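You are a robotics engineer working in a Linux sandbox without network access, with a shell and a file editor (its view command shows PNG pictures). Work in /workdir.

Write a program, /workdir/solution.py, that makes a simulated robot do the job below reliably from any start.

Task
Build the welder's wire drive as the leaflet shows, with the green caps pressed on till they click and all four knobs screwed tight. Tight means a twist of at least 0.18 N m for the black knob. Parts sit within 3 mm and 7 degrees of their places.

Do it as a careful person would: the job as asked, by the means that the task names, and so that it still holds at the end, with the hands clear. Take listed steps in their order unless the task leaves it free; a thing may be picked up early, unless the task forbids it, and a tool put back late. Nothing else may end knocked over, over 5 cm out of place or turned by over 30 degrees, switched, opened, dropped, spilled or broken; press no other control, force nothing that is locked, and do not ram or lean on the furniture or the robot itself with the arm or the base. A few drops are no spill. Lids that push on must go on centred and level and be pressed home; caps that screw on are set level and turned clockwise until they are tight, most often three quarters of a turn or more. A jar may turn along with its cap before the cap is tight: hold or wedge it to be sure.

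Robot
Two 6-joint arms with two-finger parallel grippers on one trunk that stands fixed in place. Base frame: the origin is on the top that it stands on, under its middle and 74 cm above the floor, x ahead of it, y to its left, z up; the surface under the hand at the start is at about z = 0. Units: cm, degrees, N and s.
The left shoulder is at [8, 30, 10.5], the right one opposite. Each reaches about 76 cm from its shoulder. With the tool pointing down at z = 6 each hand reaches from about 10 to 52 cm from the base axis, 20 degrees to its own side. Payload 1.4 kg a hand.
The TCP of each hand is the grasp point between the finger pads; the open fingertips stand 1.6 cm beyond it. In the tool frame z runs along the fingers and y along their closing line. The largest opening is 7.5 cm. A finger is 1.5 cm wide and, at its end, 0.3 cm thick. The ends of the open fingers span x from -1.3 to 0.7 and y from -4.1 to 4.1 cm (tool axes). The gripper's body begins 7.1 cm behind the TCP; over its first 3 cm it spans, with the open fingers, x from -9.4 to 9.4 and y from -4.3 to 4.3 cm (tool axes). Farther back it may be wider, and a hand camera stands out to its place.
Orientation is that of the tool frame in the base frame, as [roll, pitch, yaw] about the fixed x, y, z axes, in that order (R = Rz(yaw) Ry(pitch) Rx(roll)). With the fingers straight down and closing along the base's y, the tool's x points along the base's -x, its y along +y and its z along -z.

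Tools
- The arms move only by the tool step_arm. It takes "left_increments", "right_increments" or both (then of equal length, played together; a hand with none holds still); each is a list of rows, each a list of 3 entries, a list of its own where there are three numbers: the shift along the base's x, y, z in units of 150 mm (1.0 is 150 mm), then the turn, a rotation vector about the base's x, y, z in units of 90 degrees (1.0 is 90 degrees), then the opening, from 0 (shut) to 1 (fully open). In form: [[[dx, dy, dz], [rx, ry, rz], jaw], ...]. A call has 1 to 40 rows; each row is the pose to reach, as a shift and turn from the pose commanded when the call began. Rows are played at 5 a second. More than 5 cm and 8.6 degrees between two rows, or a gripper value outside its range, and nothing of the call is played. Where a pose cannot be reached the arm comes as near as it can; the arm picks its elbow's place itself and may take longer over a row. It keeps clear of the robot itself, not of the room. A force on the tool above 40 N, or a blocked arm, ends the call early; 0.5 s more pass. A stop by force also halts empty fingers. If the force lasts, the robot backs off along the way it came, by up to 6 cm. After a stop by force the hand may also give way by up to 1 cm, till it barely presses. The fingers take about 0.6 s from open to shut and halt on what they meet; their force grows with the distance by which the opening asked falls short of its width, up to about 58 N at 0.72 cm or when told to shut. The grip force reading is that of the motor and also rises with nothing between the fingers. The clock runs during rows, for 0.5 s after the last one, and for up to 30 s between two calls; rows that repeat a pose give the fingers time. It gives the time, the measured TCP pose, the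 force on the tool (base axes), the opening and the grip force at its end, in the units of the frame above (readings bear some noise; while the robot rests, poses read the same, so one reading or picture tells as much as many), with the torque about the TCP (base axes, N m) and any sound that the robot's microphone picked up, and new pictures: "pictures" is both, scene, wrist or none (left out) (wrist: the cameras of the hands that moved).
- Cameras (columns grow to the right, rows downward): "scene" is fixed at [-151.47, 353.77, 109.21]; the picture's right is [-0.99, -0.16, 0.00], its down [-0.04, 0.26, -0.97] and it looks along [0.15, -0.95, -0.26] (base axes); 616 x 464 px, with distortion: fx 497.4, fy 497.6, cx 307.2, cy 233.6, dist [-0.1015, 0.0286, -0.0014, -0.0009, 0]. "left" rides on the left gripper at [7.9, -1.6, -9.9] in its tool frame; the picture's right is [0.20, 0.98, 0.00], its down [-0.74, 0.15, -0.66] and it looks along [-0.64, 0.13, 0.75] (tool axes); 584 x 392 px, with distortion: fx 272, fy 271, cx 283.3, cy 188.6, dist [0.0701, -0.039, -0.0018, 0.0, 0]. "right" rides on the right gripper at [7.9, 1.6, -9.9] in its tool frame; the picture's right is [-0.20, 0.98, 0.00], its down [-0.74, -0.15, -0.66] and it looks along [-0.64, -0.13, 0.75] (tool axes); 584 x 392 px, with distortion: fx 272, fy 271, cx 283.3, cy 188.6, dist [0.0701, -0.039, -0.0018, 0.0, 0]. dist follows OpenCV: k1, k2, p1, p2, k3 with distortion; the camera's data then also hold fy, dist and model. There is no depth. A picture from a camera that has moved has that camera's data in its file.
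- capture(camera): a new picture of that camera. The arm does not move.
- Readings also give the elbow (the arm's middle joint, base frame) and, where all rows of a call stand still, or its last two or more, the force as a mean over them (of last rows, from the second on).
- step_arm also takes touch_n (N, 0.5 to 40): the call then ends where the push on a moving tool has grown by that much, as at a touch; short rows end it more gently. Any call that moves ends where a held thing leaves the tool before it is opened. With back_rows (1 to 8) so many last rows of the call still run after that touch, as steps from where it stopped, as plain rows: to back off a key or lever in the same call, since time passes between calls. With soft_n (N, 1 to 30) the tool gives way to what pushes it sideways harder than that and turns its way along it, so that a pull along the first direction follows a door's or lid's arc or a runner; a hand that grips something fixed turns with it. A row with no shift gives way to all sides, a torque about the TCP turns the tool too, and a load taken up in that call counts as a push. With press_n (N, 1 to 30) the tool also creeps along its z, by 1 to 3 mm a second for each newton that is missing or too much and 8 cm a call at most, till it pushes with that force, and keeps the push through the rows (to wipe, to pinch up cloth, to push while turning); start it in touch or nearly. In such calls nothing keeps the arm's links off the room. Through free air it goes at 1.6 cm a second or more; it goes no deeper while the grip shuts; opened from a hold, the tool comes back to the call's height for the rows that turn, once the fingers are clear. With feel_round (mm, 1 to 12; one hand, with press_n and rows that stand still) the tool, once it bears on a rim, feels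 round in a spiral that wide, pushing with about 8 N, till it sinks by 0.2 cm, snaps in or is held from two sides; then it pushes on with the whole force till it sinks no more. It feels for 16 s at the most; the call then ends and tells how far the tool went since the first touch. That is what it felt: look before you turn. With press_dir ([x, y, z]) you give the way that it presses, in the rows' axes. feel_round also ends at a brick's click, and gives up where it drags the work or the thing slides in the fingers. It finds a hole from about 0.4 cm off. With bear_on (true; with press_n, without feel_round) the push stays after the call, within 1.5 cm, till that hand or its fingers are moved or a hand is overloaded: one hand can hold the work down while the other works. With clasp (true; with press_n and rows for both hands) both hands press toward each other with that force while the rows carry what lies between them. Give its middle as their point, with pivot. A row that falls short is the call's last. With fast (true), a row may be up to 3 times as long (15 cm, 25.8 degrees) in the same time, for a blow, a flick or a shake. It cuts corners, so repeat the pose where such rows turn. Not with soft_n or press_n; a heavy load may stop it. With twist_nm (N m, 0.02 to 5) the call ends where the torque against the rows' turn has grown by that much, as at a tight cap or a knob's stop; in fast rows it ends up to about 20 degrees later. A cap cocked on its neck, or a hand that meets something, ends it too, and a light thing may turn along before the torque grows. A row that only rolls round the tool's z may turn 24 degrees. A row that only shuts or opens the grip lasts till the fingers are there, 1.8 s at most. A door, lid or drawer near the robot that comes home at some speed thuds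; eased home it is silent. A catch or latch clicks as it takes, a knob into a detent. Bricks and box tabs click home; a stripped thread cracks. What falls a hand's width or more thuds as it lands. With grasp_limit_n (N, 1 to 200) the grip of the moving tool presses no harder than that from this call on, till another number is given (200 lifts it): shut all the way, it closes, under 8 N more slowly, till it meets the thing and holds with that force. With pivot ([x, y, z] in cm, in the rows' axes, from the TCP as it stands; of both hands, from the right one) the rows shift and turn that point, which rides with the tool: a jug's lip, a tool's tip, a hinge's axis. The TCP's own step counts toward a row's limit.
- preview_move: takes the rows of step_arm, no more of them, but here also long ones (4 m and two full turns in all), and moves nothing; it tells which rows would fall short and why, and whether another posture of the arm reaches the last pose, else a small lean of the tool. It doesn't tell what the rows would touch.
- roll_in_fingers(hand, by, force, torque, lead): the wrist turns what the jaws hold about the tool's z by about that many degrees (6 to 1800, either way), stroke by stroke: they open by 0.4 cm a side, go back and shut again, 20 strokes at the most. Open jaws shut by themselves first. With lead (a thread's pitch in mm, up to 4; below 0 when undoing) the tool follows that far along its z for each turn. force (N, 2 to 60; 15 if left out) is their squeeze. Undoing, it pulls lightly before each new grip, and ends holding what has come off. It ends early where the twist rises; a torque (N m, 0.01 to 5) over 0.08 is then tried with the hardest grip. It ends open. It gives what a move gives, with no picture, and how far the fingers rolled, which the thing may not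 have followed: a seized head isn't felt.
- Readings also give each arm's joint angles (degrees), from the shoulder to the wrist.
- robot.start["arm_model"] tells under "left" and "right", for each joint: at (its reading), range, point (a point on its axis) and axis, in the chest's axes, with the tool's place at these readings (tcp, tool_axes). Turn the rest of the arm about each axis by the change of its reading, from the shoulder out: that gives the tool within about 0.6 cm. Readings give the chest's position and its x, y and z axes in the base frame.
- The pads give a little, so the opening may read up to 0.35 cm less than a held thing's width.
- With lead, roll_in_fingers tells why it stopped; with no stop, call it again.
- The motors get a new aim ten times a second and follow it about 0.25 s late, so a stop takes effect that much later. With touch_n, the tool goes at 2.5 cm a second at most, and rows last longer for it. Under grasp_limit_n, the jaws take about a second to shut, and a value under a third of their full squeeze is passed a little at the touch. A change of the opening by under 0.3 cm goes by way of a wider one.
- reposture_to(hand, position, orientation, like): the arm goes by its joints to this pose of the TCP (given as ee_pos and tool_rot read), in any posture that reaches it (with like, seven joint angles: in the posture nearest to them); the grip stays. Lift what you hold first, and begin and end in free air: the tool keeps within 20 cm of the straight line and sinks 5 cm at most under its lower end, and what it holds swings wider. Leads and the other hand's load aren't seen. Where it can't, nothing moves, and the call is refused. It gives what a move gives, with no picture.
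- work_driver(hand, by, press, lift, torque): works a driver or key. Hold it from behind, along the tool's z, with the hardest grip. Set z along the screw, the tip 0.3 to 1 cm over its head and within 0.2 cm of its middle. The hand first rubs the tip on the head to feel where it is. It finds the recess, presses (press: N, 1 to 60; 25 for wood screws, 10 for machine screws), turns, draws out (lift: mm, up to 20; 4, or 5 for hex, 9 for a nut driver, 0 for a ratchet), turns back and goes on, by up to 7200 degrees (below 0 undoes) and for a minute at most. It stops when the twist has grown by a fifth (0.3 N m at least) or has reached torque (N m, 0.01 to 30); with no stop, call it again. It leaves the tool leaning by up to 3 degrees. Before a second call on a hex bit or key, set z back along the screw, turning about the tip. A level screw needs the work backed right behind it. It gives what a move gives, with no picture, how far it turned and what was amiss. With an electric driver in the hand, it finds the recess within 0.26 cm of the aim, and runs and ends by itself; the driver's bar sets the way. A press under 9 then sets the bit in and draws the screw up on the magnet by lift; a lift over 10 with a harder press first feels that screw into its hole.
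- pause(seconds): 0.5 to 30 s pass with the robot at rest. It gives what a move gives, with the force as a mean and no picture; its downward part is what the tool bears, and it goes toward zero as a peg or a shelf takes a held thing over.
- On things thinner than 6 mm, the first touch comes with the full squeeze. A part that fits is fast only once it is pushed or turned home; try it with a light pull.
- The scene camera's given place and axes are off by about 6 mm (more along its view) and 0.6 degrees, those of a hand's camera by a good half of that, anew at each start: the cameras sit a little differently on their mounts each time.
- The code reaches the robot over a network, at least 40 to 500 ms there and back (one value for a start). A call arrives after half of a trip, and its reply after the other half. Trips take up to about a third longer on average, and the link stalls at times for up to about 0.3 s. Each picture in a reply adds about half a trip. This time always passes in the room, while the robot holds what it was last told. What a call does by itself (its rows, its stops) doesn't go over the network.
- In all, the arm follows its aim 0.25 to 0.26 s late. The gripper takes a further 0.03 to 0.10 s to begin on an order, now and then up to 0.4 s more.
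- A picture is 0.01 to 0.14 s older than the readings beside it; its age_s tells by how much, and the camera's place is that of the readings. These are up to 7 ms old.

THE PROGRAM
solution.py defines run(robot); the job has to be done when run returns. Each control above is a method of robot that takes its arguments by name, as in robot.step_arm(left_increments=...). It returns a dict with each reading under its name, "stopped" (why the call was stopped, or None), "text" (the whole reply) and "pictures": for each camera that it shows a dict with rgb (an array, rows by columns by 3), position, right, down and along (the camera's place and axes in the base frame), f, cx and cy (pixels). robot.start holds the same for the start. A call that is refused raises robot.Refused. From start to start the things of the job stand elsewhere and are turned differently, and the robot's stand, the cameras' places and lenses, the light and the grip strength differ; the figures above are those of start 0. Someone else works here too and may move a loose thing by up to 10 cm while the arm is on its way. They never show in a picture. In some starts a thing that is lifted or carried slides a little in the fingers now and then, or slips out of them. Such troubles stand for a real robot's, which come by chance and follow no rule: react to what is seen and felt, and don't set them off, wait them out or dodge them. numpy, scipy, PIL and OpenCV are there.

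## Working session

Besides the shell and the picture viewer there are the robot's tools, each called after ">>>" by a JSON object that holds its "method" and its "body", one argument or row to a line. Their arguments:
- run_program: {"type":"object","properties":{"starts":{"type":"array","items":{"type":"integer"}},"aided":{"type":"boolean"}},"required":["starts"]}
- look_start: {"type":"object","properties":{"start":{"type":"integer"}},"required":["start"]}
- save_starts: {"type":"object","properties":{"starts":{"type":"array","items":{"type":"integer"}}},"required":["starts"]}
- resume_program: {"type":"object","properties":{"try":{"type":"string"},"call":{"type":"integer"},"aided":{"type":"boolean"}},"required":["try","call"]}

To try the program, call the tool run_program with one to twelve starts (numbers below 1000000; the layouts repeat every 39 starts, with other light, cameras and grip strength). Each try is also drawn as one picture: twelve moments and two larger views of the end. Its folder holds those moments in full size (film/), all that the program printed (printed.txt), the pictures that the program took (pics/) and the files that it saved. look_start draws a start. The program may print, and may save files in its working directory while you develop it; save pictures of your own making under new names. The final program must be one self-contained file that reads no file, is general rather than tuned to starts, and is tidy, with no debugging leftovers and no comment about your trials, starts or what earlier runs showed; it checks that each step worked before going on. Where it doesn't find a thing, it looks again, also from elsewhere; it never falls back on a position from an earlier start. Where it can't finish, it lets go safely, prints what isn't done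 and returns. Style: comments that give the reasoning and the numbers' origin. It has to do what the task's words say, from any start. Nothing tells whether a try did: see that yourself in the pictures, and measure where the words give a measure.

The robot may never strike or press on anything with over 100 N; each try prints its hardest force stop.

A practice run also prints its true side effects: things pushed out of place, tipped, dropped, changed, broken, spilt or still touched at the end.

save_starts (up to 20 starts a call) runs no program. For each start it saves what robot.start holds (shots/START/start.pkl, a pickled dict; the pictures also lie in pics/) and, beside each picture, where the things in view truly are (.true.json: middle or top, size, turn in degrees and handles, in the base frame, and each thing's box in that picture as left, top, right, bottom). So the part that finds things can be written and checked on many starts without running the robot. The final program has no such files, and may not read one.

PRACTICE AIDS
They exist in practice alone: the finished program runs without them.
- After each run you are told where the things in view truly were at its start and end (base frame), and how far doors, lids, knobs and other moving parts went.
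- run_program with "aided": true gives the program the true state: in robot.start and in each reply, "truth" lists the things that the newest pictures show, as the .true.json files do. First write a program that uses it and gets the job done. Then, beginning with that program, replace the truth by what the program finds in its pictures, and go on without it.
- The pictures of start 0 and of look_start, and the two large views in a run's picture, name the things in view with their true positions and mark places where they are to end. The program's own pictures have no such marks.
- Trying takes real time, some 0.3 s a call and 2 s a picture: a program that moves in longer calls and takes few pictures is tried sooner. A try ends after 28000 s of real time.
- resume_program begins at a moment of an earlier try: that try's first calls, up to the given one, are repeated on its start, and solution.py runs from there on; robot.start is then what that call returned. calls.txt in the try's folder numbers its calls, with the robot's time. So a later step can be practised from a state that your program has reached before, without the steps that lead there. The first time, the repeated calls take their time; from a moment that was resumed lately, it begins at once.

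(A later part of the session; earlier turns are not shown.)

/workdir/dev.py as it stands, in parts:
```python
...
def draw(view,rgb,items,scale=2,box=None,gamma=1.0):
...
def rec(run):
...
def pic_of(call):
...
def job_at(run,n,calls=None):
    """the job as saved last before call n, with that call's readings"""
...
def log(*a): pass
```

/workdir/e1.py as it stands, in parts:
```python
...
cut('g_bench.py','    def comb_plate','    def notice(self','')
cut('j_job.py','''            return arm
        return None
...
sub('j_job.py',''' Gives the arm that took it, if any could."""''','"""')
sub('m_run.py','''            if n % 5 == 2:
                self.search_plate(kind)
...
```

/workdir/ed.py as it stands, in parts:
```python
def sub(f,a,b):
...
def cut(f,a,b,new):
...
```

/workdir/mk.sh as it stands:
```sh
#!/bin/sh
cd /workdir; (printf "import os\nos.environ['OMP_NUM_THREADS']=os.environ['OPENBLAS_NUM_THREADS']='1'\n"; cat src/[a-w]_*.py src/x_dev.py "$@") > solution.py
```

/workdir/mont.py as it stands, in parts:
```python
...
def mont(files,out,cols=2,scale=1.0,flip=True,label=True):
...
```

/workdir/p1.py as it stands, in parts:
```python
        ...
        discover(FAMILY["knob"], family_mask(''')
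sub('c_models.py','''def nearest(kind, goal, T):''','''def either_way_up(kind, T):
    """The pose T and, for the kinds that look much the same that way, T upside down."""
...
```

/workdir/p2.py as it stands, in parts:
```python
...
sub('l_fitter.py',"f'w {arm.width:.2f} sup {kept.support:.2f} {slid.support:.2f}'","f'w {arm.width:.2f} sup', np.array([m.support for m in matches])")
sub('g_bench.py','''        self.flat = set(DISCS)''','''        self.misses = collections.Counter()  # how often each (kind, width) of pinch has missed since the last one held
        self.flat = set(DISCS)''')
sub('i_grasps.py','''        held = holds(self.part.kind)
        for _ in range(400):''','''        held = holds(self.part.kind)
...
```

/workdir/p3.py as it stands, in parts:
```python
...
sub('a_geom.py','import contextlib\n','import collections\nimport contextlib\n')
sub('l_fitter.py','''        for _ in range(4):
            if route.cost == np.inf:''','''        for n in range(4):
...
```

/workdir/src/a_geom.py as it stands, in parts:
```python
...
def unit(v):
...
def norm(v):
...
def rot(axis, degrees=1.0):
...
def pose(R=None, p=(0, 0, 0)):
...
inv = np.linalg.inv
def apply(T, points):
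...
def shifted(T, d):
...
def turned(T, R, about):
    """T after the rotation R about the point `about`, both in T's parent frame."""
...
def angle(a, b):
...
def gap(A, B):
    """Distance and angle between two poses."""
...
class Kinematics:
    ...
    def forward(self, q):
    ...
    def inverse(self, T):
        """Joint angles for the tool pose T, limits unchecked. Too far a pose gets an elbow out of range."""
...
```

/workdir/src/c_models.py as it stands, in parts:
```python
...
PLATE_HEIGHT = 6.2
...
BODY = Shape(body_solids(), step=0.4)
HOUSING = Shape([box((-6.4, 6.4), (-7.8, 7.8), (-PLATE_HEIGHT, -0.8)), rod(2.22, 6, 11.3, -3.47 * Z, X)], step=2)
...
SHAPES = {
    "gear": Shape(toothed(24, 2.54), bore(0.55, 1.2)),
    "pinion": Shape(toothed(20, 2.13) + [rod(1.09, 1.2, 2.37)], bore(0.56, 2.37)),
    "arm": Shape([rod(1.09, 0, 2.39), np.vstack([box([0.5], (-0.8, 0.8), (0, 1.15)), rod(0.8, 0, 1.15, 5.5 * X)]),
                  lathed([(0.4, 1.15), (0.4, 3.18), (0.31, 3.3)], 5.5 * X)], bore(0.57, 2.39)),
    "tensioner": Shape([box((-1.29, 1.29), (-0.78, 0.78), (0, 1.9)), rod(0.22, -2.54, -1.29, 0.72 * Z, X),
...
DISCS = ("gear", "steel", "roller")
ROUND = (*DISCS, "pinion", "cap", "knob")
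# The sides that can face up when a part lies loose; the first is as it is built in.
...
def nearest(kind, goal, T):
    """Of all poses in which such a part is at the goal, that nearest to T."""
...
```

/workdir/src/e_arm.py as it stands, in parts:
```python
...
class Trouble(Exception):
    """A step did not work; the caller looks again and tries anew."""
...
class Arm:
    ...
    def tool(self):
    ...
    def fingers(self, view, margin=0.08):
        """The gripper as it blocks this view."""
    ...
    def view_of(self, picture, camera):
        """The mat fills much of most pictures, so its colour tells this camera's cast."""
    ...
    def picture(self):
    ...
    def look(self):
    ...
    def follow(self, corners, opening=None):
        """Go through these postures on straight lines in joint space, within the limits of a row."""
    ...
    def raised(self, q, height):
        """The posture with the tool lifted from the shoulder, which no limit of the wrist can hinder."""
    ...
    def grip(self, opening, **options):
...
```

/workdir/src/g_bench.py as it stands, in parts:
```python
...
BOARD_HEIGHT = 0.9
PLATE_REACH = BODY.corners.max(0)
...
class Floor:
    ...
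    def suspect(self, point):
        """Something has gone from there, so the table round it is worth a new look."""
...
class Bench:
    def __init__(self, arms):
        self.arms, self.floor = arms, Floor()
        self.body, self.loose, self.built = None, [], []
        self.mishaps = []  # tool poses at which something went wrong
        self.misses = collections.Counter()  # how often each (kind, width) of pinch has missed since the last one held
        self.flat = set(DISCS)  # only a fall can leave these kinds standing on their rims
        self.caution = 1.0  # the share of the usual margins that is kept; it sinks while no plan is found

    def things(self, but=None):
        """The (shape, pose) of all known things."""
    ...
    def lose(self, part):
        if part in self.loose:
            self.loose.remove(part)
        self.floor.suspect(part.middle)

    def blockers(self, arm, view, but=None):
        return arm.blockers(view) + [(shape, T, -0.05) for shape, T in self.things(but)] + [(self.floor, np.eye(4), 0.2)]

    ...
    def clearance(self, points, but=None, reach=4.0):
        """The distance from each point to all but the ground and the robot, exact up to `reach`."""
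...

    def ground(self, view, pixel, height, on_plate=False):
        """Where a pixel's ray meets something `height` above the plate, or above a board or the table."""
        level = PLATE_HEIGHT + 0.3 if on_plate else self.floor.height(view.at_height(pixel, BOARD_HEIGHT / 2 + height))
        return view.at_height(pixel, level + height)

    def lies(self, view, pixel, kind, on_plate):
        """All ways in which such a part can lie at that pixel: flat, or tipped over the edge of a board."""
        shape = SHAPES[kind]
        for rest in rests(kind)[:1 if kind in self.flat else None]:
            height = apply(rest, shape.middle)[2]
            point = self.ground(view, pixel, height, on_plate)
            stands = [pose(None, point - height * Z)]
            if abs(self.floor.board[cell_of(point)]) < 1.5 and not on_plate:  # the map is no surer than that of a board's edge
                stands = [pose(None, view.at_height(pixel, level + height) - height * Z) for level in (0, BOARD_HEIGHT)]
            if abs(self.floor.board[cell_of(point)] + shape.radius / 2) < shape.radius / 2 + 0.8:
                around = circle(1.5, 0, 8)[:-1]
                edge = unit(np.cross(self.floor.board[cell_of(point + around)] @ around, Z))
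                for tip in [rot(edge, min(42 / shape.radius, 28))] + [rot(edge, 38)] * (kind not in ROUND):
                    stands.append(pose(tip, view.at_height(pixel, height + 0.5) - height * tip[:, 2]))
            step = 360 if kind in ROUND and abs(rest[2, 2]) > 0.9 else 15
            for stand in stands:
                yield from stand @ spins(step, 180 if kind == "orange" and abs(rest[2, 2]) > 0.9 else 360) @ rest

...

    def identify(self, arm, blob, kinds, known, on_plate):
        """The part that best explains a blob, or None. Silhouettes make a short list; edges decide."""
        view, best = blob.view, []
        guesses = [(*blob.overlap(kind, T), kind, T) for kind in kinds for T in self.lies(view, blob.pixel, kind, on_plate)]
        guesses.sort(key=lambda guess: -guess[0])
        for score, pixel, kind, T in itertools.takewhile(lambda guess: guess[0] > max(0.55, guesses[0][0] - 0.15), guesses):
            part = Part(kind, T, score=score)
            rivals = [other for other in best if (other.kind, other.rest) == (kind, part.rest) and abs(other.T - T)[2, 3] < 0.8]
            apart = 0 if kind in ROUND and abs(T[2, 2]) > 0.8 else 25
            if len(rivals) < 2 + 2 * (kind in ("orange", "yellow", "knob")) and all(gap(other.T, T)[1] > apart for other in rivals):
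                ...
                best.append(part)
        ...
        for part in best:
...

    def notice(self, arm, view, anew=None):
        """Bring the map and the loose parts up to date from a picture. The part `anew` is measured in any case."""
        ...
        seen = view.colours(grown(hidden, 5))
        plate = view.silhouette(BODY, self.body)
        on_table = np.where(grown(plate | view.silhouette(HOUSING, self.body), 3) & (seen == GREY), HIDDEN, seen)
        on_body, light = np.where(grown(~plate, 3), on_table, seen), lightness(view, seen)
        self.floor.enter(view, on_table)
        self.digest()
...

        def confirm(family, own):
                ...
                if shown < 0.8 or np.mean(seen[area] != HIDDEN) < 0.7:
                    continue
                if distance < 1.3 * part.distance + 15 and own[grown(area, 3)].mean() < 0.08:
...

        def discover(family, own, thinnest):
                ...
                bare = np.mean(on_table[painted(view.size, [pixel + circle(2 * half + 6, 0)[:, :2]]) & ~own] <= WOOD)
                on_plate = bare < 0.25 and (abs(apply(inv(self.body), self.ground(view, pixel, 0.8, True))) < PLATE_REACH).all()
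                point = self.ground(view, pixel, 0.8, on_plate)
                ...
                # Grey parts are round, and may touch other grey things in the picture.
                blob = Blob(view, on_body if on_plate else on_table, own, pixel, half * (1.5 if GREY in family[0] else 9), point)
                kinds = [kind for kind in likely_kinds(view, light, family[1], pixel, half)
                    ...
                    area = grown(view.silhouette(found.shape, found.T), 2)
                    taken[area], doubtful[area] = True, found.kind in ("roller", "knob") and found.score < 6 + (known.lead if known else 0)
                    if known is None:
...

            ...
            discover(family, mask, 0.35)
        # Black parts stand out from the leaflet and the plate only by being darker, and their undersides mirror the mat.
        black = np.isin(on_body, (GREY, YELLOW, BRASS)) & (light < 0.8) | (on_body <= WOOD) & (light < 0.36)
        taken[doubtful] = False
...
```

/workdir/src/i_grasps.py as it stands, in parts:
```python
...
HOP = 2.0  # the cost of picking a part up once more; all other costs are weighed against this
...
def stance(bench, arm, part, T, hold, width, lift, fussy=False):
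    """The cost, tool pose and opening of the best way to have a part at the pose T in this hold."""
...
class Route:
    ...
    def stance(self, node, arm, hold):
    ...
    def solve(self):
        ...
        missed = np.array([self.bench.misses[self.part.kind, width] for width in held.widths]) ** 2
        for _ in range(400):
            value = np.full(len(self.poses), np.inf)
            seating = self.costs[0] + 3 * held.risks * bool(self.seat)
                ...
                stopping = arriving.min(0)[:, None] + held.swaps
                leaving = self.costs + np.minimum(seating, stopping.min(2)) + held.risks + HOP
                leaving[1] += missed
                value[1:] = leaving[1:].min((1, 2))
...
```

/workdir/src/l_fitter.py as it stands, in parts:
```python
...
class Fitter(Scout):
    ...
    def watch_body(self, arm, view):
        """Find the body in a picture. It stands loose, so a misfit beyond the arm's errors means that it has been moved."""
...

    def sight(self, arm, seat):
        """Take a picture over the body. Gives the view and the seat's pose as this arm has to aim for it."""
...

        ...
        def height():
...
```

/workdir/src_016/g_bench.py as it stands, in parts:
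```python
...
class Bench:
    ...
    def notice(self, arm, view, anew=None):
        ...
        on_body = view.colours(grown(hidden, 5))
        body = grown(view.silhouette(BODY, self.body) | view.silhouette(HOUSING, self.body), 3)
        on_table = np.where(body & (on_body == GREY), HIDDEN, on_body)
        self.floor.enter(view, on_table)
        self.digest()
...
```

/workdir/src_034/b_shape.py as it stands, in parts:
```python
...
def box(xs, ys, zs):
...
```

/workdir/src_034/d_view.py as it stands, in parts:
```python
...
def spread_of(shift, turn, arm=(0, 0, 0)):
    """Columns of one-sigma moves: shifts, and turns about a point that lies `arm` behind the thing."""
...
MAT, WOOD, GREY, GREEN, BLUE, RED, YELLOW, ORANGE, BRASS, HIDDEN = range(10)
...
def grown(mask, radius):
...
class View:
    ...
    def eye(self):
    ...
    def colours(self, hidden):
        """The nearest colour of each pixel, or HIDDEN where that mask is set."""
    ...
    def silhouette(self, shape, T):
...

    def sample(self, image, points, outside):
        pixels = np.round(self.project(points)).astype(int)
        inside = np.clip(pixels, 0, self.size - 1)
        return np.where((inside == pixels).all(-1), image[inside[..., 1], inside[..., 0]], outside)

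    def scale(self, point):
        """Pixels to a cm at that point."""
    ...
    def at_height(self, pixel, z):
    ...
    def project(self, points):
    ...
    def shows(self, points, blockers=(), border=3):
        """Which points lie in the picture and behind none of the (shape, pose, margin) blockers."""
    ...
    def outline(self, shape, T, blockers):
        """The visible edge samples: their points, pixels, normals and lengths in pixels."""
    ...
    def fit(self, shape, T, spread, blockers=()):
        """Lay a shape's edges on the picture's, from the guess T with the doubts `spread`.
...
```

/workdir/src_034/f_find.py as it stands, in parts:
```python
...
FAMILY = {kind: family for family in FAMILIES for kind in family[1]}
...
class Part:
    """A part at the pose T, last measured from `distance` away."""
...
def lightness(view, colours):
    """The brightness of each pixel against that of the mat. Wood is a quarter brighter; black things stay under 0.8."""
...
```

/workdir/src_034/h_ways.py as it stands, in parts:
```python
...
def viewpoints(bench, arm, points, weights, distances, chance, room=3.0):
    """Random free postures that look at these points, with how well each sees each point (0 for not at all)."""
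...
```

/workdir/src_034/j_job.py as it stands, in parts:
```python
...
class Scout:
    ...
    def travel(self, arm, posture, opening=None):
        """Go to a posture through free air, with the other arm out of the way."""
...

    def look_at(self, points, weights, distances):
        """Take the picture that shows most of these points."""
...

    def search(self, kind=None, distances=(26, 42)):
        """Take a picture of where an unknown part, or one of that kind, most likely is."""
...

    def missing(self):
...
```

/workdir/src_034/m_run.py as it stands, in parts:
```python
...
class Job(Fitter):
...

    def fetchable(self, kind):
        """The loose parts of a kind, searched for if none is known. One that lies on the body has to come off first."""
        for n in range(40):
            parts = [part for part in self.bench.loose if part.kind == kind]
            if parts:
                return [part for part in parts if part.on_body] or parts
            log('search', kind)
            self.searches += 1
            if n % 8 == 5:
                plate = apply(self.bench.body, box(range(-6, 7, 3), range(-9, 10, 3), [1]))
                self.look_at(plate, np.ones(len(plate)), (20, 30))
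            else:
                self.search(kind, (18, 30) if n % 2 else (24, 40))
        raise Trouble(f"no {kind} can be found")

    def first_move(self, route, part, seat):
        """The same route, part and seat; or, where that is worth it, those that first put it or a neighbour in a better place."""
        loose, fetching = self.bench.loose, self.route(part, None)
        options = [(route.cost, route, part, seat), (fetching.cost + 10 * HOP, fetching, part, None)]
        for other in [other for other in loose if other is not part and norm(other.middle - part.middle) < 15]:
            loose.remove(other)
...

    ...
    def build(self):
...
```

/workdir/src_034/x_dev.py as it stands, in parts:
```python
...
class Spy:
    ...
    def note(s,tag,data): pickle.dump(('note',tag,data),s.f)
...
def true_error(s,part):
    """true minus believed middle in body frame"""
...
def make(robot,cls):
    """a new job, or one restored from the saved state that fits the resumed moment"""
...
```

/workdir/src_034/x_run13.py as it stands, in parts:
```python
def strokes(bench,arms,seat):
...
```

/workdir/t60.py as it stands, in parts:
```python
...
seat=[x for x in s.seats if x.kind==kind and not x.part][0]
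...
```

```bash
cd /workdir && cat > src/g_strays.py <<'EOF'


# ----------------------------------------------------------------------------
# A part that has fallen onto the body lies anyhow among the others. It takes several pictures to find it.
# ----------------------------------------------------------------------------
BLACK = ("roller", "knob")


class Clues:
    """The edges in a picture of the body, and the colours of a kind of part, that no known thing explains."""

    def __init__(self, bench, view, blockers, kind):
        self.view, self.blockers, self.shape = view, blockers, SHAPES[kind]
        hidden, plate = grown(view.silhouette(*blockers[0][:2]), 5), view.silhouette(BODY, bench.body)
        seen, bright = view.colours(hidden), view.rgb.mean(2)
        light = bright / np.percentile(bright[plate & (seen == GREY)], 60)
        like = light < 0.5 if kind in BLACK else np.isin(seen, FAMILY[kind][0]) & (light > 0.5 * (kind == "gear"))
        expected = (~plate | (kind not in BLACK)) & (seen == GREY)
        for part in sorted(bench.built + bench.loose, key=lambda part: -norm(part.middle - view.eye)):
            alike = part.kind in FAMILY[kind][1] and (part.kind in BLACK) == (kind in BLACK)
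            expected[grown(view.silhouette(part.shape, part.T), 2 * alike)] = alike
        self.colour = cv2.GaussianBlur(np.select([hidden, ~like, ~expected], [0.0, -1, 1]), (0, 0), 1.5)
        # An edge is a complex number with twice its normal's angle, so that clutter of all directions cancels out.
        tensor = np.sum((view.slopes[0] + 1j * view.slopes[1]) ** 2, 2) + 1e-9
        clear = np.maximum(abs(tensor) ** 0.5 - view.grain, 0)
        known = np.zeros_like(hidden)
        for shape, T in bench.things():
            known[tuple(view.outline(shape, T, blockers)[1].round().astype(int).T[::-1])] = True
        self.edges = tensor / abs(tensor) * clear / (clear + 3 + view.grain + 0.1 * bright) * ~(hidden | grown(known, 2))

    def rate(self, poses):
        """How well the part would explain the clues in each of these poses: 0 for no better than nothing, 1 for fully."""
        shape, view = self.shape, self.view
        some = np.random.default_rng(0).permutation(len(shape.points))[:150]
        points, sides = shape.points[some], shape.sides[:, some]
        eyes = np.einsum("ni,nij->nj", view.eye - poses[:, :3, 3], poses[:, :3, :3])
        one, other = eyes @ sides.transpose(0, 2, 1) > np.sum(sides * points, 2)[:, None]
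        shown = (one != other) | (shape.sharp[some] & one)
        start, end = (view.project(apply(poses, at)[shown]) for at in (points, points + shape.strokes[some]))
        owners, along = np.nonzero(shown)[0], unit(end - start) @ [1, 1j]
        inside = 0.8 * start + 0.2 * view.project(apply(poses, shape.middle))[owners]
        evidence = 0.35 * view.at(self.colour, inside, 0) - np.real(view.at(self.edges, start, 0) * along.conj() ** 2)
        return np.bincount(owners, evidence, len(poses)) / (shown.sum(1) + 10)


def find_stray(bench, pictures, kind, chance):
    """The part of that kind which these (view, blockers) show on the body, or None.

    Very many random poses are rated; the best climb on by ever smaller random steps, and are then fitted picture by picture.
    """
    shape, clues = SHAPES[kind], [Clues(bench, *picture, kind) for picture in pictures]

    def rated(middles, turns):
        poses = np.tile(np.eye(4), (len(middles), 1, 1))
        poses[:, :3, :3], poses[:, :3, 3] = turns.as_matrix(), middles - turns.apply(shape.middle)
        return poses, np.concatenate([np.mean([clue.rate(batch) for clue in clues], 0) for batch in np.array_split(poses, len(poses) // 500 + 1)])

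    count = 100_000
    middles = apply(bench.body, chance.uniform(PLATE_REACH * [-1, -1, 0.15], PLATE_REACH + 0.5 * Z, (count, 3)))
    turns = Rotation.random(count, chance)
    for keep, step in zip(np.geomspace(2000, 40, 16).astype(int), np.geomspace(0.35, 0.05, 16)):
        poses, scores = rated(middles, turns)
        tried = scores.reshape(count, -1)
        best = (np.arange(count) * tried.shape[1] + tried.argmax(1))[np.argsort(-tried.max(1))[:keep]]
        steps = chance.normal(0, step, (keep, 16, 6))
        steps[:, 0], count = 0, keep
        steps, parents = steps.reshape(-1, 6), best.repeat(16)
        middles, turns = middles[parents] + steps[:, :3], Rotation.from_rotvec(steps[:, 3:] * 1.5 / shape.radius) * turns[parents]
    found = []
    for T, score in zip(poses[best], scores[best]):
        if len(found) < 6 and not any(np.less(gap(nearest(kind, other.T, T), T), (0.3, 12)).all() for other in found):
            spread, matches = spread_of(0.1, 5), []
            for clue in clues:
                matches.append(clue.view.fit(shape, T, spread, clue.blockers))
                if matches[-1].support > 0.3:
                    T, spread = matches[-1].T, np.linalg.cholesky(inv(inv(spread @ spread.T) + matches[-1].information) + spread_of(0.04, 0.5) ** 2)
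            support = np.average([match.support for match in matches], weights=[match.length + 1 for match in matches])
            found.append(Part(kind, T, 20, score + support))
            log('   stray', kind, apply(inv(bench.body), found[-1].middle), T[:3, 2], f'rate {score:.2f} sup {support:.2f} clear {bench.clearance(apply(T, shape.points)).min():.2f}', np.array([m.support for m in matches]))
    return max(found, key=lambda part: part.score)
EOF
cat > p4.py <<'EOF'
from ed import *
sub('d_view.py','''    def sample(self, image, points, outside):
        pixels = np.round(self.project(points)).astype(int)
        inside = np.clip(pixels, 0, self.size - 1)
        return np.where((inside == pixels).all(-1), image[inside[..., 1], inside[..., 0]], outside)
''','''    def at(self, image, pixels, outside):
        pixels = np.round(pixels).astype(int)
        inside = np.clip(pixels, 0, self.size - 1)
        return np.where((inside == pixels).all(-1), image[inside[..., 1], inside[..., 0]], outside)

    def sample(self, image, points, outside):
        return self.at(image, self.project(points), outside)
''')
EOF
python p4.py; cat > t72.py <<'EOF'
"""t72.py run kind n... : stray search on these pictures"""
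import dev
from dev import *
run,kind=sys.argv[1:3]; ns=[int(a) for a in sys.argv[3:]]; calls,notes=rec(run); s=job_at(run,ns[-1],calls); b=s.bench; P=[]; R=[]
b.loose=[p for p in b.loose if not p.on_body]
for n in ns:
    s.link.reply=[c[2] for c in calls[:n+1] if c[0]!='capture'][-1]; arm=[a for a in b.arms if a.name==calls[n][1]['camera']][0]
    v=arm.view_of(pic_of(calls[n]),arm.tool@arm.mount); s.watch_body(arm,v); P.append((v,b.blockers(arm,v))); R.append(pic_of(calls[n]))
dev.log=print
t=time.time(); p=find_stray(b,P,kind,s.chance); print(time.time()-t,p and p.score)
ims=[]
for (v,bl),pic in zip(P,R):
    ims.append(draw(v,pic['rgb'],[(p.shape,p.T,bl,(255,0,255))] if p else []))
for (v,bl),pic in zip(P,R):
    c=Clues(b,v,bl,kind); ims.append(np.ascontiguousarray(np.dstack([abs(c.edges)*255,np.maximum(abs(c.edges),c.colour.clip(0,1))*255,(c.colour+1)*100]).astype('uint8')[::-1,::-1]))
mont(ims,'pics/m.png',len(ns),1,False)
EOF
python - <<'EOF'
from dev import *
calls,notes=rec('034_start130'); print([(n,c[1]['camera'][0]) for n,c in enumerate(calls) if c[0]=='capture' and 385<n<440])
EOF
python t72.py 034_start130 steel 396 416 431
```

```text
[(390, 'r'), (395, 'r'), (398, 'l'), (400, 'l'), (403, 'r'), (406, 'l'), (409, 'r'), (412, 'l'), (414, 'l'), (416, 'l'), (418, 'l'), (421, 'r'), (423, 'r'), (426, 'l'), (428, 'l'), (431, 'r'), (434, 'l'), (436, 'l'), (439, 'r')]Traceback (most recent call last):
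  File "/workdir/t72.py", line 7, in <module>
    s.link.reply=[c[2] for c in calls[:n+1] if c[0]!='capture'][-1]; arm=[a for a in b.arms if a.name==calls[n][1]['camera']][0]
                                                                                                       ~~~~~~~~~~~^^^^^^^^^^
KeyError: 'camera'
```

```bash
cd /workdir && python t72.py 034_start130 steel 395 416 431
```

```text
   stray steel [1.21 5.9  1.76] [ 0.21 -0.14 -0.97] rate 0.35 sup 0.57 clear -0.25 [0.49 0.63 0.54]
   stray steel [1.21 5.9  1.77] [-0.21  0.15  0.97] rate 0.35 sup 0.58 clear -0.23 [0.51 0.64 0.56]
   stray steel [1.18 5.87 1.5 ] [-0.96  0.08  0.28] rate 0.34 sup 0.31 clear -0.53 [0.31 0.31 0.3 ]
   stray steel [1.21 5.89 1.76] [ 0.21 -0.14 -0.97] rate 0.34 sup 0.56 clear -0.23 [0.48 0.61 0.56]
   stray steel [1.24 5.82 1.59] [ 0.96  0.15 -0.25] rate 0.34 sup 0.29 clear -0.56 [0.34 0.25 0.33]
   stray steel [1.2  5.9  1.76] [ 0.2  -0.14 -0.97] rate 0.34 sup 0.57 clear -0.23 [0.49 0.62 0.57]
24.234057426452637 0.929989731109043
```

View /workdir/pics/m.png

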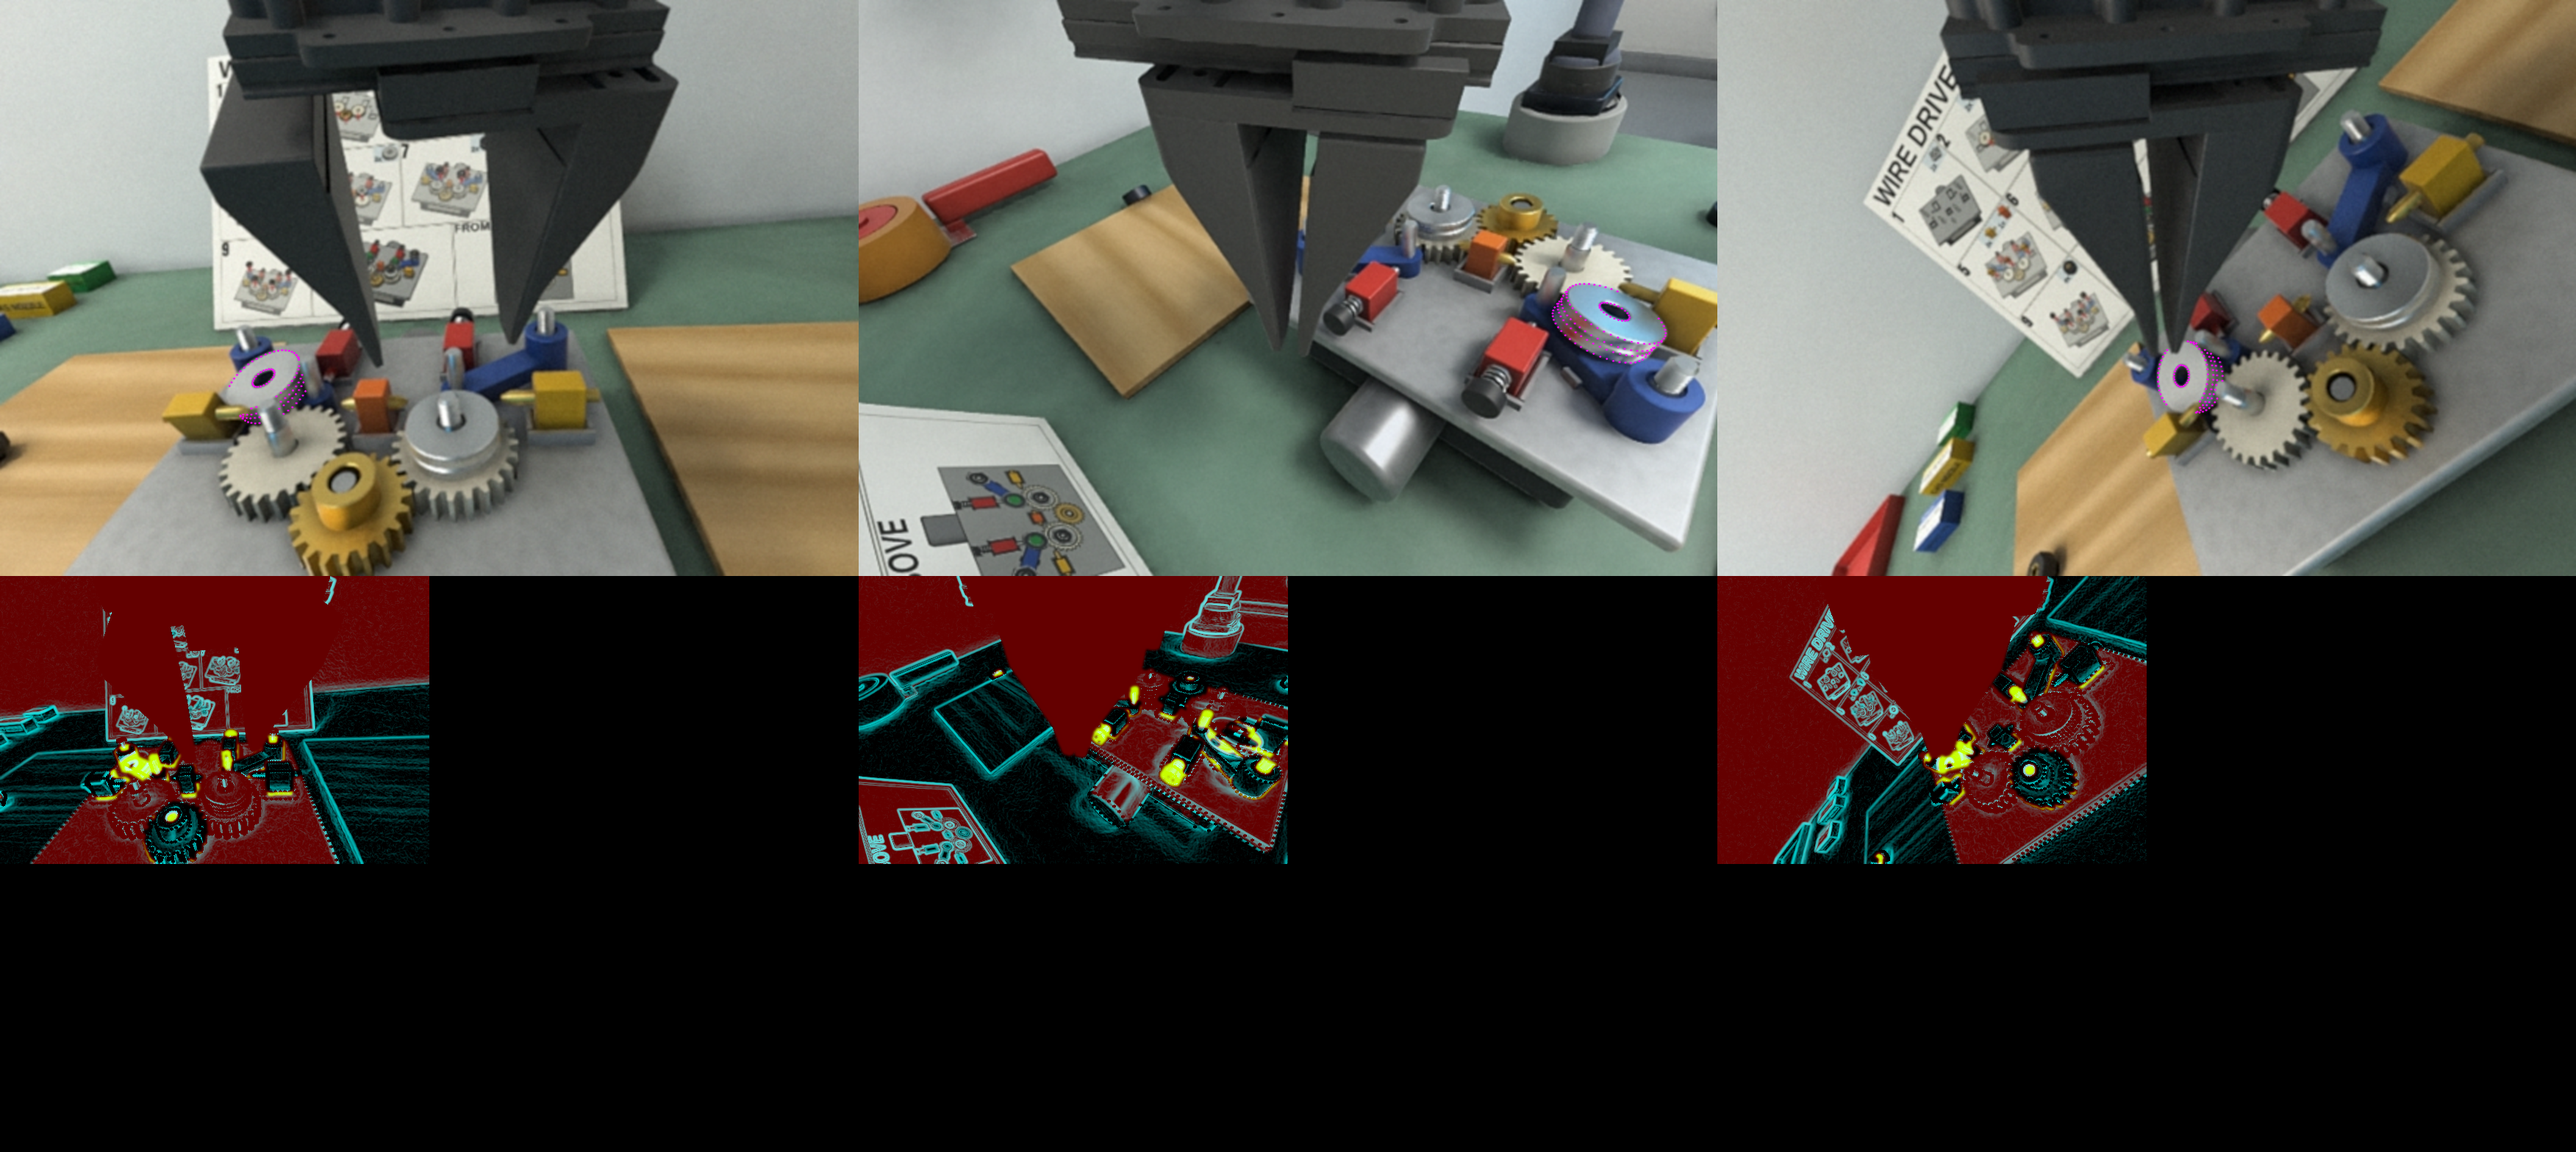

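```bash
cd /workdir && cat > p5.py <<'EOF'
from ed import *
# the plate is now searched by find_stray alone
sub('g_bench.py','''        self.floor.suspect(part.middle)
''','''        self.floor.suspect(part.middle)
        if part.on_body and (abs(apply(inv(self.body), part.middle)) < PLATE_REACH + 8)[:2].all():  # a hand stops that late
            self.strays[part.kind] = True
''')
sub('g_bench.py','''        self.flat = set(DISCS)''','''        self.strays = {}  # the kinds that were lost over the body, and whether it has yet to be searched for them
        self.flat = set(DISCS)''')
cut('g_bench.py','    def ground(self','        """All ways','''    def ground(self, view, pixel, height):
        """Where a pixel's ray meets something `height` above a board or the table."""
        return view.at_height(pixel, self.floor.height(view.at_height(pixel, BOARD_HEIGHT / 2 + height)) + height)

    def lies(self, view, pixel, kind):
''')
sub('g_bench.py','self.ground(view, pixel, height, on_plate)','self.ground(view, pixel, height)')
sub('g_bench.py','< 1.5 and not on_plate:','< 1.5:')
sub('g_bench.py','kinds, known, on_plate):','kinds, known):')
sub('g_bench.py','blob.pixel, kind, on_plate)','blob.pixel, kind)')
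cut('g_bench.py','        plate = view.silhouette(BODY, self.body)','        self.floor.enter','''        body = grown(view.silhouette(BODY, self.body) | view.silhouette(HOUSING, self.body), 3)
        on_table, light = np.where(body & (seen == GREY), HIDDEN, seen), lightness(view, seen)
''')
cut('g_bench.py','                on_plate = bare < 0.25','                    continue','''                point = self.ground(view, pixel, 0.8)
                if view.at(taken, pixel, True) or bare < 0.25 or norm(point - view.eye) > 52 or not thinnest < half / view.scale(point) < 3.3:
''')
sub('g_bench.py','on_body if on_plate else on_table','on_table')
sub('g_bench.py','kinds, known, on_plate)\n','kinds, known)\n')
sub('g_bench.py','np.isin(on_body, (GREY, YELLOW, BRASS)) & (light < 0.8) | (on_body <= WOOD)','np.isin(on_table, (GREY, YELLOW, BRASS)) & (light < 0.8) | (on_table <= WOOD)')
sub('g_bench.py','from the leaflet and the plate only','from the leaflet only')
sub('g_bench.py','found.kind in ("roller", "knob")','found.kind in BLACK')
sub('g_strays.py','''BLACK = ("roller", "knob")


''','')
sub('c_models.py','ROUND = (','BLACK = ("roller", "knob")\nROUND = (')
sub('g_strays.py','''        if len(found) < 6 and''','''        if kind in DISCS and T[2, 2] < 0:  # their two faces are alike
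            T = turned(T, rot(T[:3, 0], 180), apply(T, shape.middle))
        if len(found) < 6 and''')
sub('g_strays.py','''    return max(found, key=lambda part: part.score)''','''    return max((part for part in found if part.score > 0.65), key=lambda part: part.score, default=None)''')
cut('j_job.py','    def look_at(self','    def search(self','''    def face(self, points, weights, distances, eyes=()):
        """Bring a camera to where it sees most of these points, and not from where `eyes` did. Gives its arm, or None."""
        options = []
        for arm in self.arms:
            arm.opening = 0.5  # nearly shut fingers hide the least
            for posture, quality in viewpoints(self.bench, arm, points, weights, distances, self.chance):
                apart = min([15] + [norm(apply(arm.calibration.forward(posture), arm.mount[:3, 3]) - eye) for eye in eyes])
                options.append((apart * quality @ weights / (1 + abs(posture - arm.aim).max() / 400), arm, posture))
        for _, arm, posture in sorted(options, key=lambda option: -option[0])[:3]:
            with contextlib.suppress(Trouble):
                self.travel(arm, posture, 0.5)
                return arm

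    def look_at(self, points, weights, distances):
        if arm := self.face(points, weights, distances):
            self.bench.notice(arm, arm.look())

''')
sub('l_fitter.py','''    def sight(self, arm, seat):''','''    def body_pictures(self):
        """Up to four close views of the plate from unlike sides, each with its blockers."""
        points = apply(self.bench.body, box(range(-6, 7, 3), range(-9, 10, 3), [1]))
        weights, pictures = np.ones(len(points)), []
        for _ in range(8):
            if len(pictures) < 4 and (arm := self.face(points, weights, (18, 27), [view.eye for view, _ in pictures])):
                view = arm.look()
                with contextlib.suppress(Trouble):
                    self.watch_body(arm, view)
                    pictures.append((view, self.bench.blockers(arm, view)))
                    weights[view.shows(points, [arm.fingers(view)], 15)] /= 3
        return pictures

    def sight(self, arm, seat):''')
cut('m_run.py','    def fetchable(self','    def first_move(','''    def fetchable(self, kind):
        """The loose parts of a kind, searched for if none is known. One that fell onto the body has to come off first."""
        bench = self.bench
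        for n in range(40):
            parts = [part for part in bench.loose if part.kind == kind]
            if parts and not (bench.strays.get(kind) and kind in self.missing()):
                return [part for part in parts if part.on_body] or parts
            log('search', kind)
            self.searches += 1
            if kind in bench.strays and n % 6 == 2 and (pictures := self.body_pictures()):
                bench.strays[kind] = False
                SPY.note('stray', dict(n=SPY.n, kind=kind, count=len(pictures), body=bench.body, built=[(p.kind, p.T) for p in bench.built], views=[(v.camera, v.cast, b[0][1]) for v, b in pictures]))
                if stray := find_stray(bench, pictures, kind, self.chance):
                    log('STRAY', kind, f'{stray.score:.2f} tilt {angle(stray.T[:3, 2], Z):.0f}', true_error(self, stray))
                    bench.loose.append(stray)
            else:
                self.search(kind, (18, 30) if n % 2 else (24, 40))
        raise Trouble(f"no {kind} can be found")

''')
# long carries cost a little
sub('i_grasps.py','''        for _ in range(400):
''','''        detours = np.linalg.norm(self.poses[:, None, :3, 3] - self.poses[:2, :3, 3], axis=2).sum(1) / 100
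        for _ in range(400):
''')
sub('i_grasps.py','+ held.risks + HOP\n','+ held.risks + HOP + detours[:, None, None]\n')
EOF
python p5.py; cat > src/x_drop.py <<'EOF'
LIMIT,TROUBLES=9000,70
class Dropper(Job):
    def fit_in(s,arm,seat):
        if hasattr(seat,'dropped') or seat.kind=='knob' and sum(x.kind=='knob' and hasattr(x,'dropped') for x in s.seats)>2: return super().fit_in(arm,seat)
        seat.dropped=True; b=s.bench; rng=np.random.default_rng(SPY.n)
        cost,tool,_=stance(b,arm,arm.held,shifted(seat.pose(b.body),0.3*Z),arm.hold,arm.width,seat.entry+.8,fussy=True)
        if cost==np.inf: return super().fit_in(arm,seat)
        z=PLATE_HEIGHT+rng.uniform(5.8,7.5)-seat.pose(b.body)[2,3]
        s.travel(arm,arm.raised(arm.calibration.inverse(shifted(tool,(*rng.uniform(-2.5,2.5,2),seat.entry))),z-seat.entry))
        log('DROP',seat.kind); arm.grip(arm.width+1.5); arm.follow([arm.raised(arm.aim,2)]); raise Trouble('dropped')
    def tighten(s,seat): seat.done=True
def run(robot):
    s=make(robot,Dropper)
    try: s.build(); print('ALL DONE')
    except Exception as e: log(traceback.format_exc()); print('EXC',e)
    log('END',sum(x.done for x in s.seats))
EOF
./mk.sh src/x_drop.py; sed -i 's/draw(v,pic\[.rgb.\],\[(p.shape,p.T,bl,(255,0,255))\] if p else \[\])/draw(v,pic["rgb"],[(p.shape,p.T,bl,(255,0,255))] if p else [],1)/' t72.py; python t72.py 034_start132 knob 982 984; python t47.py 034_start132 849 | tail -12; python t60.py 036_start128 87 knob | grep caution
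```

```text
   stray knob [-0.01  3.35  2.53] [-0.21 -0.1  -0.97] rate 0.27 sup 0.23 clear -0.54 [0.23 0.22]
   stray knob [-3.36  0.42  3.59] [-0.14 -0.08 -0.99] rate 0.26 sup 0.25 clear 0.30 [0.24 0.26]
   stray knob [ 4.9  -8.75  0.58] [-0.4   0.58 -0.71] rate 0.24 sup 0.18 clear -0.98 [0.   0.19]
   stray knob [-1.42 -0.04  1.28] [-0.62  0.74  0.25] rate 0.23 sup 0.32 clear -0.58 [0.43 0.18]
   stray knob [ 3.89 -8.19  1.55] [-0.38  0.59 -0.71] rate 0.23 sup 0.23 clear -0.65 [0.   0.24]
   stray knob [ 5.79 -9.13 -0.21] [-0.4   0.56 -0.72] rate 0.23 sup 0.06 clear -0.35 [0.   0.06]
11.970088243484497 None
849
    knob2 7.3 fill 0.88 spill 0.08 sup 0.62 len 10.2 at [28.12 24.87  0.94] tilt 1
    knob0 0.2 fill 0.86 spill 0.01 sup 0.43 len 8.7 at [27.62 24.22  0.97] tilt 1
    knob1 -4.0 fill 0.84 spill 0.01 sup 0.34 len 10.1 at [27.22 23.96  1.57] tilt 9
    knob1 -4.5 fill 0.86 spill 0.01 sup 0.31 len 11.1 at [27.61 24.08  1.13] tilt 3
[ 46.57 -61.84   1.83] 0 caution 1 hand 2.2949255689105654 seat 3.365784489422621
[ 46.57 -61.84   1.83] 0 caution 0.7 hand 2.2949255689105654 seat 3.365784489422621
[20.24 -6.64  1.01] 0 caution 1 hand 2.0265868144902113 seat 2.746609129887298
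[20.24 -6.64  1.01] 0 caution 0.7 hand 2.0265868144902113 seat 2.746609129887298
[54.49 -1.76  1.  ] 0 caution 1 hand 2.675318997127962 seat 4.458465499691169
[54.49 -1.76  1.  ] 0 caution 0.7 hand 2.675318997127962 seat 4.458465499691169
[ 16.37 -46.77   0.9 ] 0 caution 1 hand 2.0831112333774664 seat 2.7432709507047823
[ 16.37 -46.77   0.9 ] 0 caution 0.7 hand 2.0831112333774664 seat 2.7432709507047823
```

```bash
cd /workdir && RAW=1 python see.py 034_start132 982 984
```

```text
(no output)
```

View /workdir/pics/m.png

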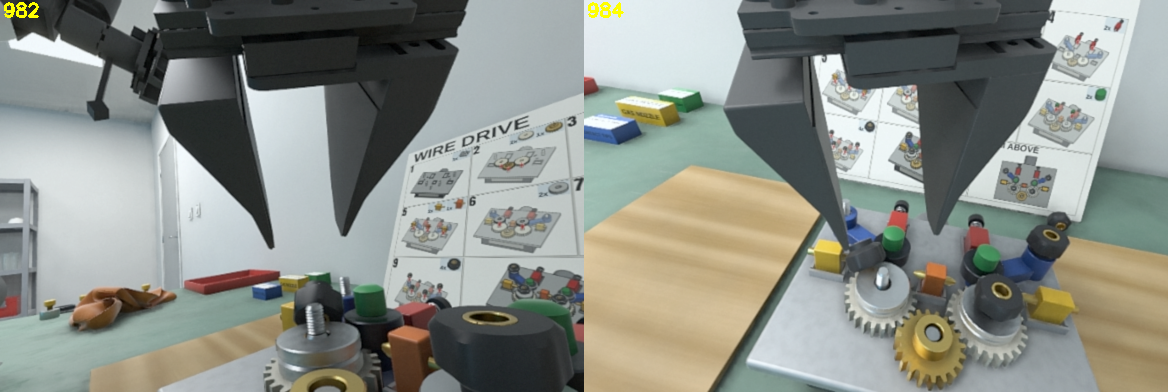

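```bash
cd /workdir && sed -i 's/like = light < 0.5 if/like = light < 0.6 if/' src/g_strays.py && ./mk.sh src/x_drop.py
```

```text
(no output)
```

>>> {"method": "run_program", "body": {
  "starts": [1,3,2],
  "aided": true
}}

```text
start 1: the program ran to its end; ended at 4870 s after 2052 calls; force stops 0; side effects: feed idler b on the floor; picture: runs/039_start1/film.png
truly, at the start (base frame, cm): white drive gear middle [17.1, 44.1, 0.6], turned 146.0 degrees; grooved steel roller middle [43.7, 46.7, 0.6], turned -70.0 degrees; blue pressure arm middle [29.1, 43.0, 2.2], turned -85.0 degrees; red tensioner middle [32.7, 28.9, 1.9], turned -5.0 degrees; black pressure roller middle [34.8, 46.5, 0.6], turned 143.0 degrees; yellow wire guide middle [50.7, 29.9, 0.6], turned 87.0 degrees; white drive gear middle [30.3, 19.7, 1.5], turned -81.0 degrees; grooved steel roller middle [32.8, -23.7, 1.5], turned 18.0 degrees; red tensioner middle [44.4, -34.8, 1.0], turned 113.0 degrees; yellow wire guide middle [51.6, -33.5, 1.4], turned 177.0 degrees; brass pinion middle [46.4, 10.3, 1.2], turned 179.0 degrees; green axle cap middle [39.6, 21.5, 1.6], turned -122.0 degrees; black knob middle [50.9, 36.9, 1.3], turned -88.0 degrees; black knob middle [47.7, 4.1, 0.9], turned -48.0 degrees; green axle cap middle [32.6, -30.9, 1.6], turned 165.0 degrees; black knob middle [39.8, -18.8, 1.8], turned 116.0 degrees
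truly, at the end (base frame, cm): red tensioner middle [36.8, 8.6, 7.2], turned -89.0 degrees; white drive gear middle [29.3, 1.4, 6.8], turned -45.0 degrees; grooved steel roller middle [29.3, 1.4, 8.0], turned 66.0 degrees; blue pressure arm middle [34.3, -1.1, 7.9], turned 125.0 degrees; red tensioner middle [36.8, 1.4, 7.2], turned -90.0 degrees; yellow wire guide middle [31.2, -2.6, 7.6], turned 90.0 degrees; black knob middle [47.7, 4.1, 0.9], turned -48.0 degrees; green axle cap middle [32.6, -30.9, 1.6], turned 165.0 degrees; black knob middle [39.8, -18.8, 1.8], turned 116.0 degrees; wire drive body middle [33.5, 5.0, 4.9], turned -90.0 degrees; leaflet middle [61.5, -1.0, 13.3], turned -90.0 degrees; drive parts board middle [34.5, -20.0, 0.5], turned -90.0 degrees; drive parts board middle [34.5, 30.0, 0.5], turned -90.0 degrees
truly, parts that move: brown carton back top flap turns from 90 (shut) to 0 (open) degrees: 0 at the start, 0 to 0 on the way, 0 at the end; brown carton back wall turns from 90 (shut) to 0 (open) degrees: 178 at the start, 178 to 178 on the way, 178 at the end; brown carton left bottom flap turns from 90 (shut) to 0 (open) degrees: 0 at the start, 0 to 0 on the way, 0 at the end; brown carton left wall turns from 90 (shut) to 0 (open) degrees: 2 at the start, 2 to 2 on the way, 2 at the end; brown carton back bottom flap turns from 90 (shut) to 0 (open) degrees: 0 at the start, 0 to 0 on the way, 0 at the end; brown carton left top flap turns from 90 (shut) to 0 (open) degrees: 0 at the start, 0 to 0 on the way, 0 at the end
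EXC the roller gives too much trouble

start 3: the program ran to its end; ended at 3931 s after 1279 calls; force stops 0; side effects: none; picture: runs/039_start3/film.png
truly, at the start (base frame, cm): white drive gear middle [19.5, 15.5, 1.2], turned -58.0 degrees; grooved steel roller middle [28.3, 26.2, 0.6], turned -109.0 degrees; blue pressure arm middle [48.9, -8.7, 1.7], turned -94.0 degrees; red tensioner middle [41.4, 12.0, 1.9], turned 159.0 degrees; blue pressure arm middle [43.6, -51.3, 2.3], turned -60.0 degrees; black pressure roller middle [52.1, -54.7, 0.6], turned 34.0 degrees; brass pinion middle [17.6, 7.2, 1.2], turned 58.0 degrees; orange middle guide middle [46.8, -22.0, 1.4], turned -37.0 degrees; black knob middle [47.5, 13.0, 1.8], turned -42.0 degrees; green axle cap middle [30.9, -41.2, 1.6], turned 117.0 degrees; black knob middle [48.4, -17.0, 0.9], turned -117.0 degrees; drive parts board middle [34.1, -39.3, 0.5], turned -85.0 degrees; wire drive body middle [33.5, -15.0, 4.9], turned -90.0 degrees; contact tip box middle [53.5, 40.0, 1.4], turned -90.0 degrees; drive parts board middle [34.5, 10.0, 0.5], turned -90.0 degrees; gas nozzle box middle [61.5, 40.0, 1.8], turned -90.0 degrees
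truly, at the end (base frame, cm): white drive gear middle [29.2, -11.4, 6.8], turned 31.0 degrees; grooved steel roller middle [28.3, 26.2, 0.6], turned -109.0 degrees; blue pressure arm middle [34.2, -9.0, 7.9], turned -125.0 degrees; red tensioner middle [36.5, -11.1, 7.4], turned -90.0 degrees; white drive gear middle [29.3, -18.5, 6.8], turned -120.0 degrees; grooved steel roller middle [18.8, -18.3, 0.6], turned -146.0 degrees; blue pressure arm middle [34.2, -21.0, 7.9], turned 122.0 degrees; red tensioner middle [39.6, -34.1, 1.7], turned 100.0 degrees; black pressure roller middle [59.3, -52.6, 0.6], turned 30.0 degrees; yellow wire guide middle [19.3, -11.7, 1.4], turned -96.0 degrees; brass pinion middle [26.7, -15.0, 7.4], turned -137.0 degrees; orange middle guide middle [46.8, -22.0, 1.4], turned -37.0 degrees; green axle cap middle [12.3, -21.1, 0.7], turned -146.0 degrees; green axle cap middle [30.9, -41.2, 1.6], turned 117.0 degrees; black knob middle [48.4, -17.0, 0.9], turned -117.0 degrees; black knob middle [29.9, -56.5, 0.9], turned 89.0 degrees
truly, parts that move: brown carton back bottom flap turns from 90 (shut) to 0 (open) degrees: 0 at the start, 0 to 0 on the way, 0 at the end; brown carton front bottom flap turns from 90 (shut) to 0 (open) degrees: 0 at the start, 0 to 0 on the way, 0 at the end; brown carton left bottom flap turns from 90 (shut) to 0 (open) degrees: 0 at the start, 0 to 0 on the way, 0 at the end
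EXC the tensioner gives too much trouble

start 2: the program ran to its end; ended at 4500 s after 2695 calls; force stops 0; side effects: none; picture: runs/039_start2/film.png
truly, at the start (base frame, cm): white drive gear middle [17.4, -11.5, 0.6], turned -53.0 degrees; grooved steel roller middle [49.2, 6.4, 0.6], turned 134.0 degrees; blue pressure arm middle [47.9, -14.9, 2.6], turned -70.0 degrees; yellow wire guide middle [39.7, -12.3, 2.3], turned -14.0 degrees; white drive gear middle [17.1, -28.2, 0.6], turned -51.0 degrees; grooved steel roller middle [51.7, -71.3, 0.6], turned 163.0 degrees; yellow wire guide middle [48.6, -46.4, 0.6], turned -19.0 degrees; brass pinion middle [48.1, -5.9, 2.1], turned -36.0 degrees; black knob middle [48.6, -26.2, 0.9], turned -103.0 degrees; wire drive body middle [33.5, -35.0, 4.9], turned -90.0 degrees; contact tip box middle [53.5, 20.0, 1.4], turned -90.0 degrees; orange spatter blanket middle [24.5, 38.9, 2.3], its own corners [[22.6, 40.0, 0.1], [19.7, 25.6, 2.7], [24.0, 37.9, 6.7], [31.9, 54.5, 0.6]], 24% lying open; leaflet middle [62.5, -35.0, 13.3], turned -90.0 degrees; drive parts board middle [34.5, -10.0, 0.5], turned -90.0 degrees; gas nozzle box middle [61.5, 20.0, 1.8], turned -90.0 degrees; blanket weight middle [32.4, 58.5, 2.3], turned -90.0 degrees
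truly, at the end (base frame, cm): white drive gear middle [29.2, -31.4, 6.8], turned 135.0 degrees; grooved steel roller middle [29.2, -31.4, 8.0], turned -139.0 degrees; blue pressure arm middle [34.3, -29.0, 7.9], turned -125.0 degrees; red tensioner middle [36.9, -31.5, 7.2], turned -90.0 degrees; black pressure roller middle [33.0, -38.5, 8.0], turned -122.0 degrees; yellow wire guide middle [31.2, -27.4, 7.6], turned -90.0 degrees; white drive gear middle [29.3, -38.6, 6.8], turned 45.0 degrees; grooved steel roller middle [29.2, -38.6, 8.0], turned 106.0 degrees; blue pressure arm middle [34.3, -41.0, 7.9], turned 119.0 degrees; red tensioner middle [36.8, -38.6, 7.2], turned -90.0 degrees; black pressure roller middle [32.6, -31.3, 8.0], turned -84.0 degrees; yellow wire guide middle [31.1, -42.6, 7.6], turned 91.0 degrees; brass pinion middle [26.8, -35.0, 7.4], turned 102.0 degrees; orange middle guide middle [31.2, -35.1, 7.6], turned 90.0 degrees; green axle cap middle [32.6, -31.3, 9.4], turned 49.0 degrees; black knob middle [37.4, -47.4, 0.9], turned -124.0 degrees
truly, parts that move: brown carton left bottom flap turns from 90 (shut) to 0 (open) degrees: 0 at the start, 0 to 0 on the way, 0 at the end; brown carton left wall turns from 90 (shut) to 0 (open) degrees: 2 at the start, 2 to 2 on the way, 2 at the end; brown carton back bottom flap turns from 90 (shut) to 0 (open) degrees: 0 at the start, 0 to 0 on the way, 0 at the end; brown carton back wall turns from 90 (shut) to 0 (open) degrees: 178 at the start, 178 to 178 on the way, 178 at the end
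ALL DONE
```

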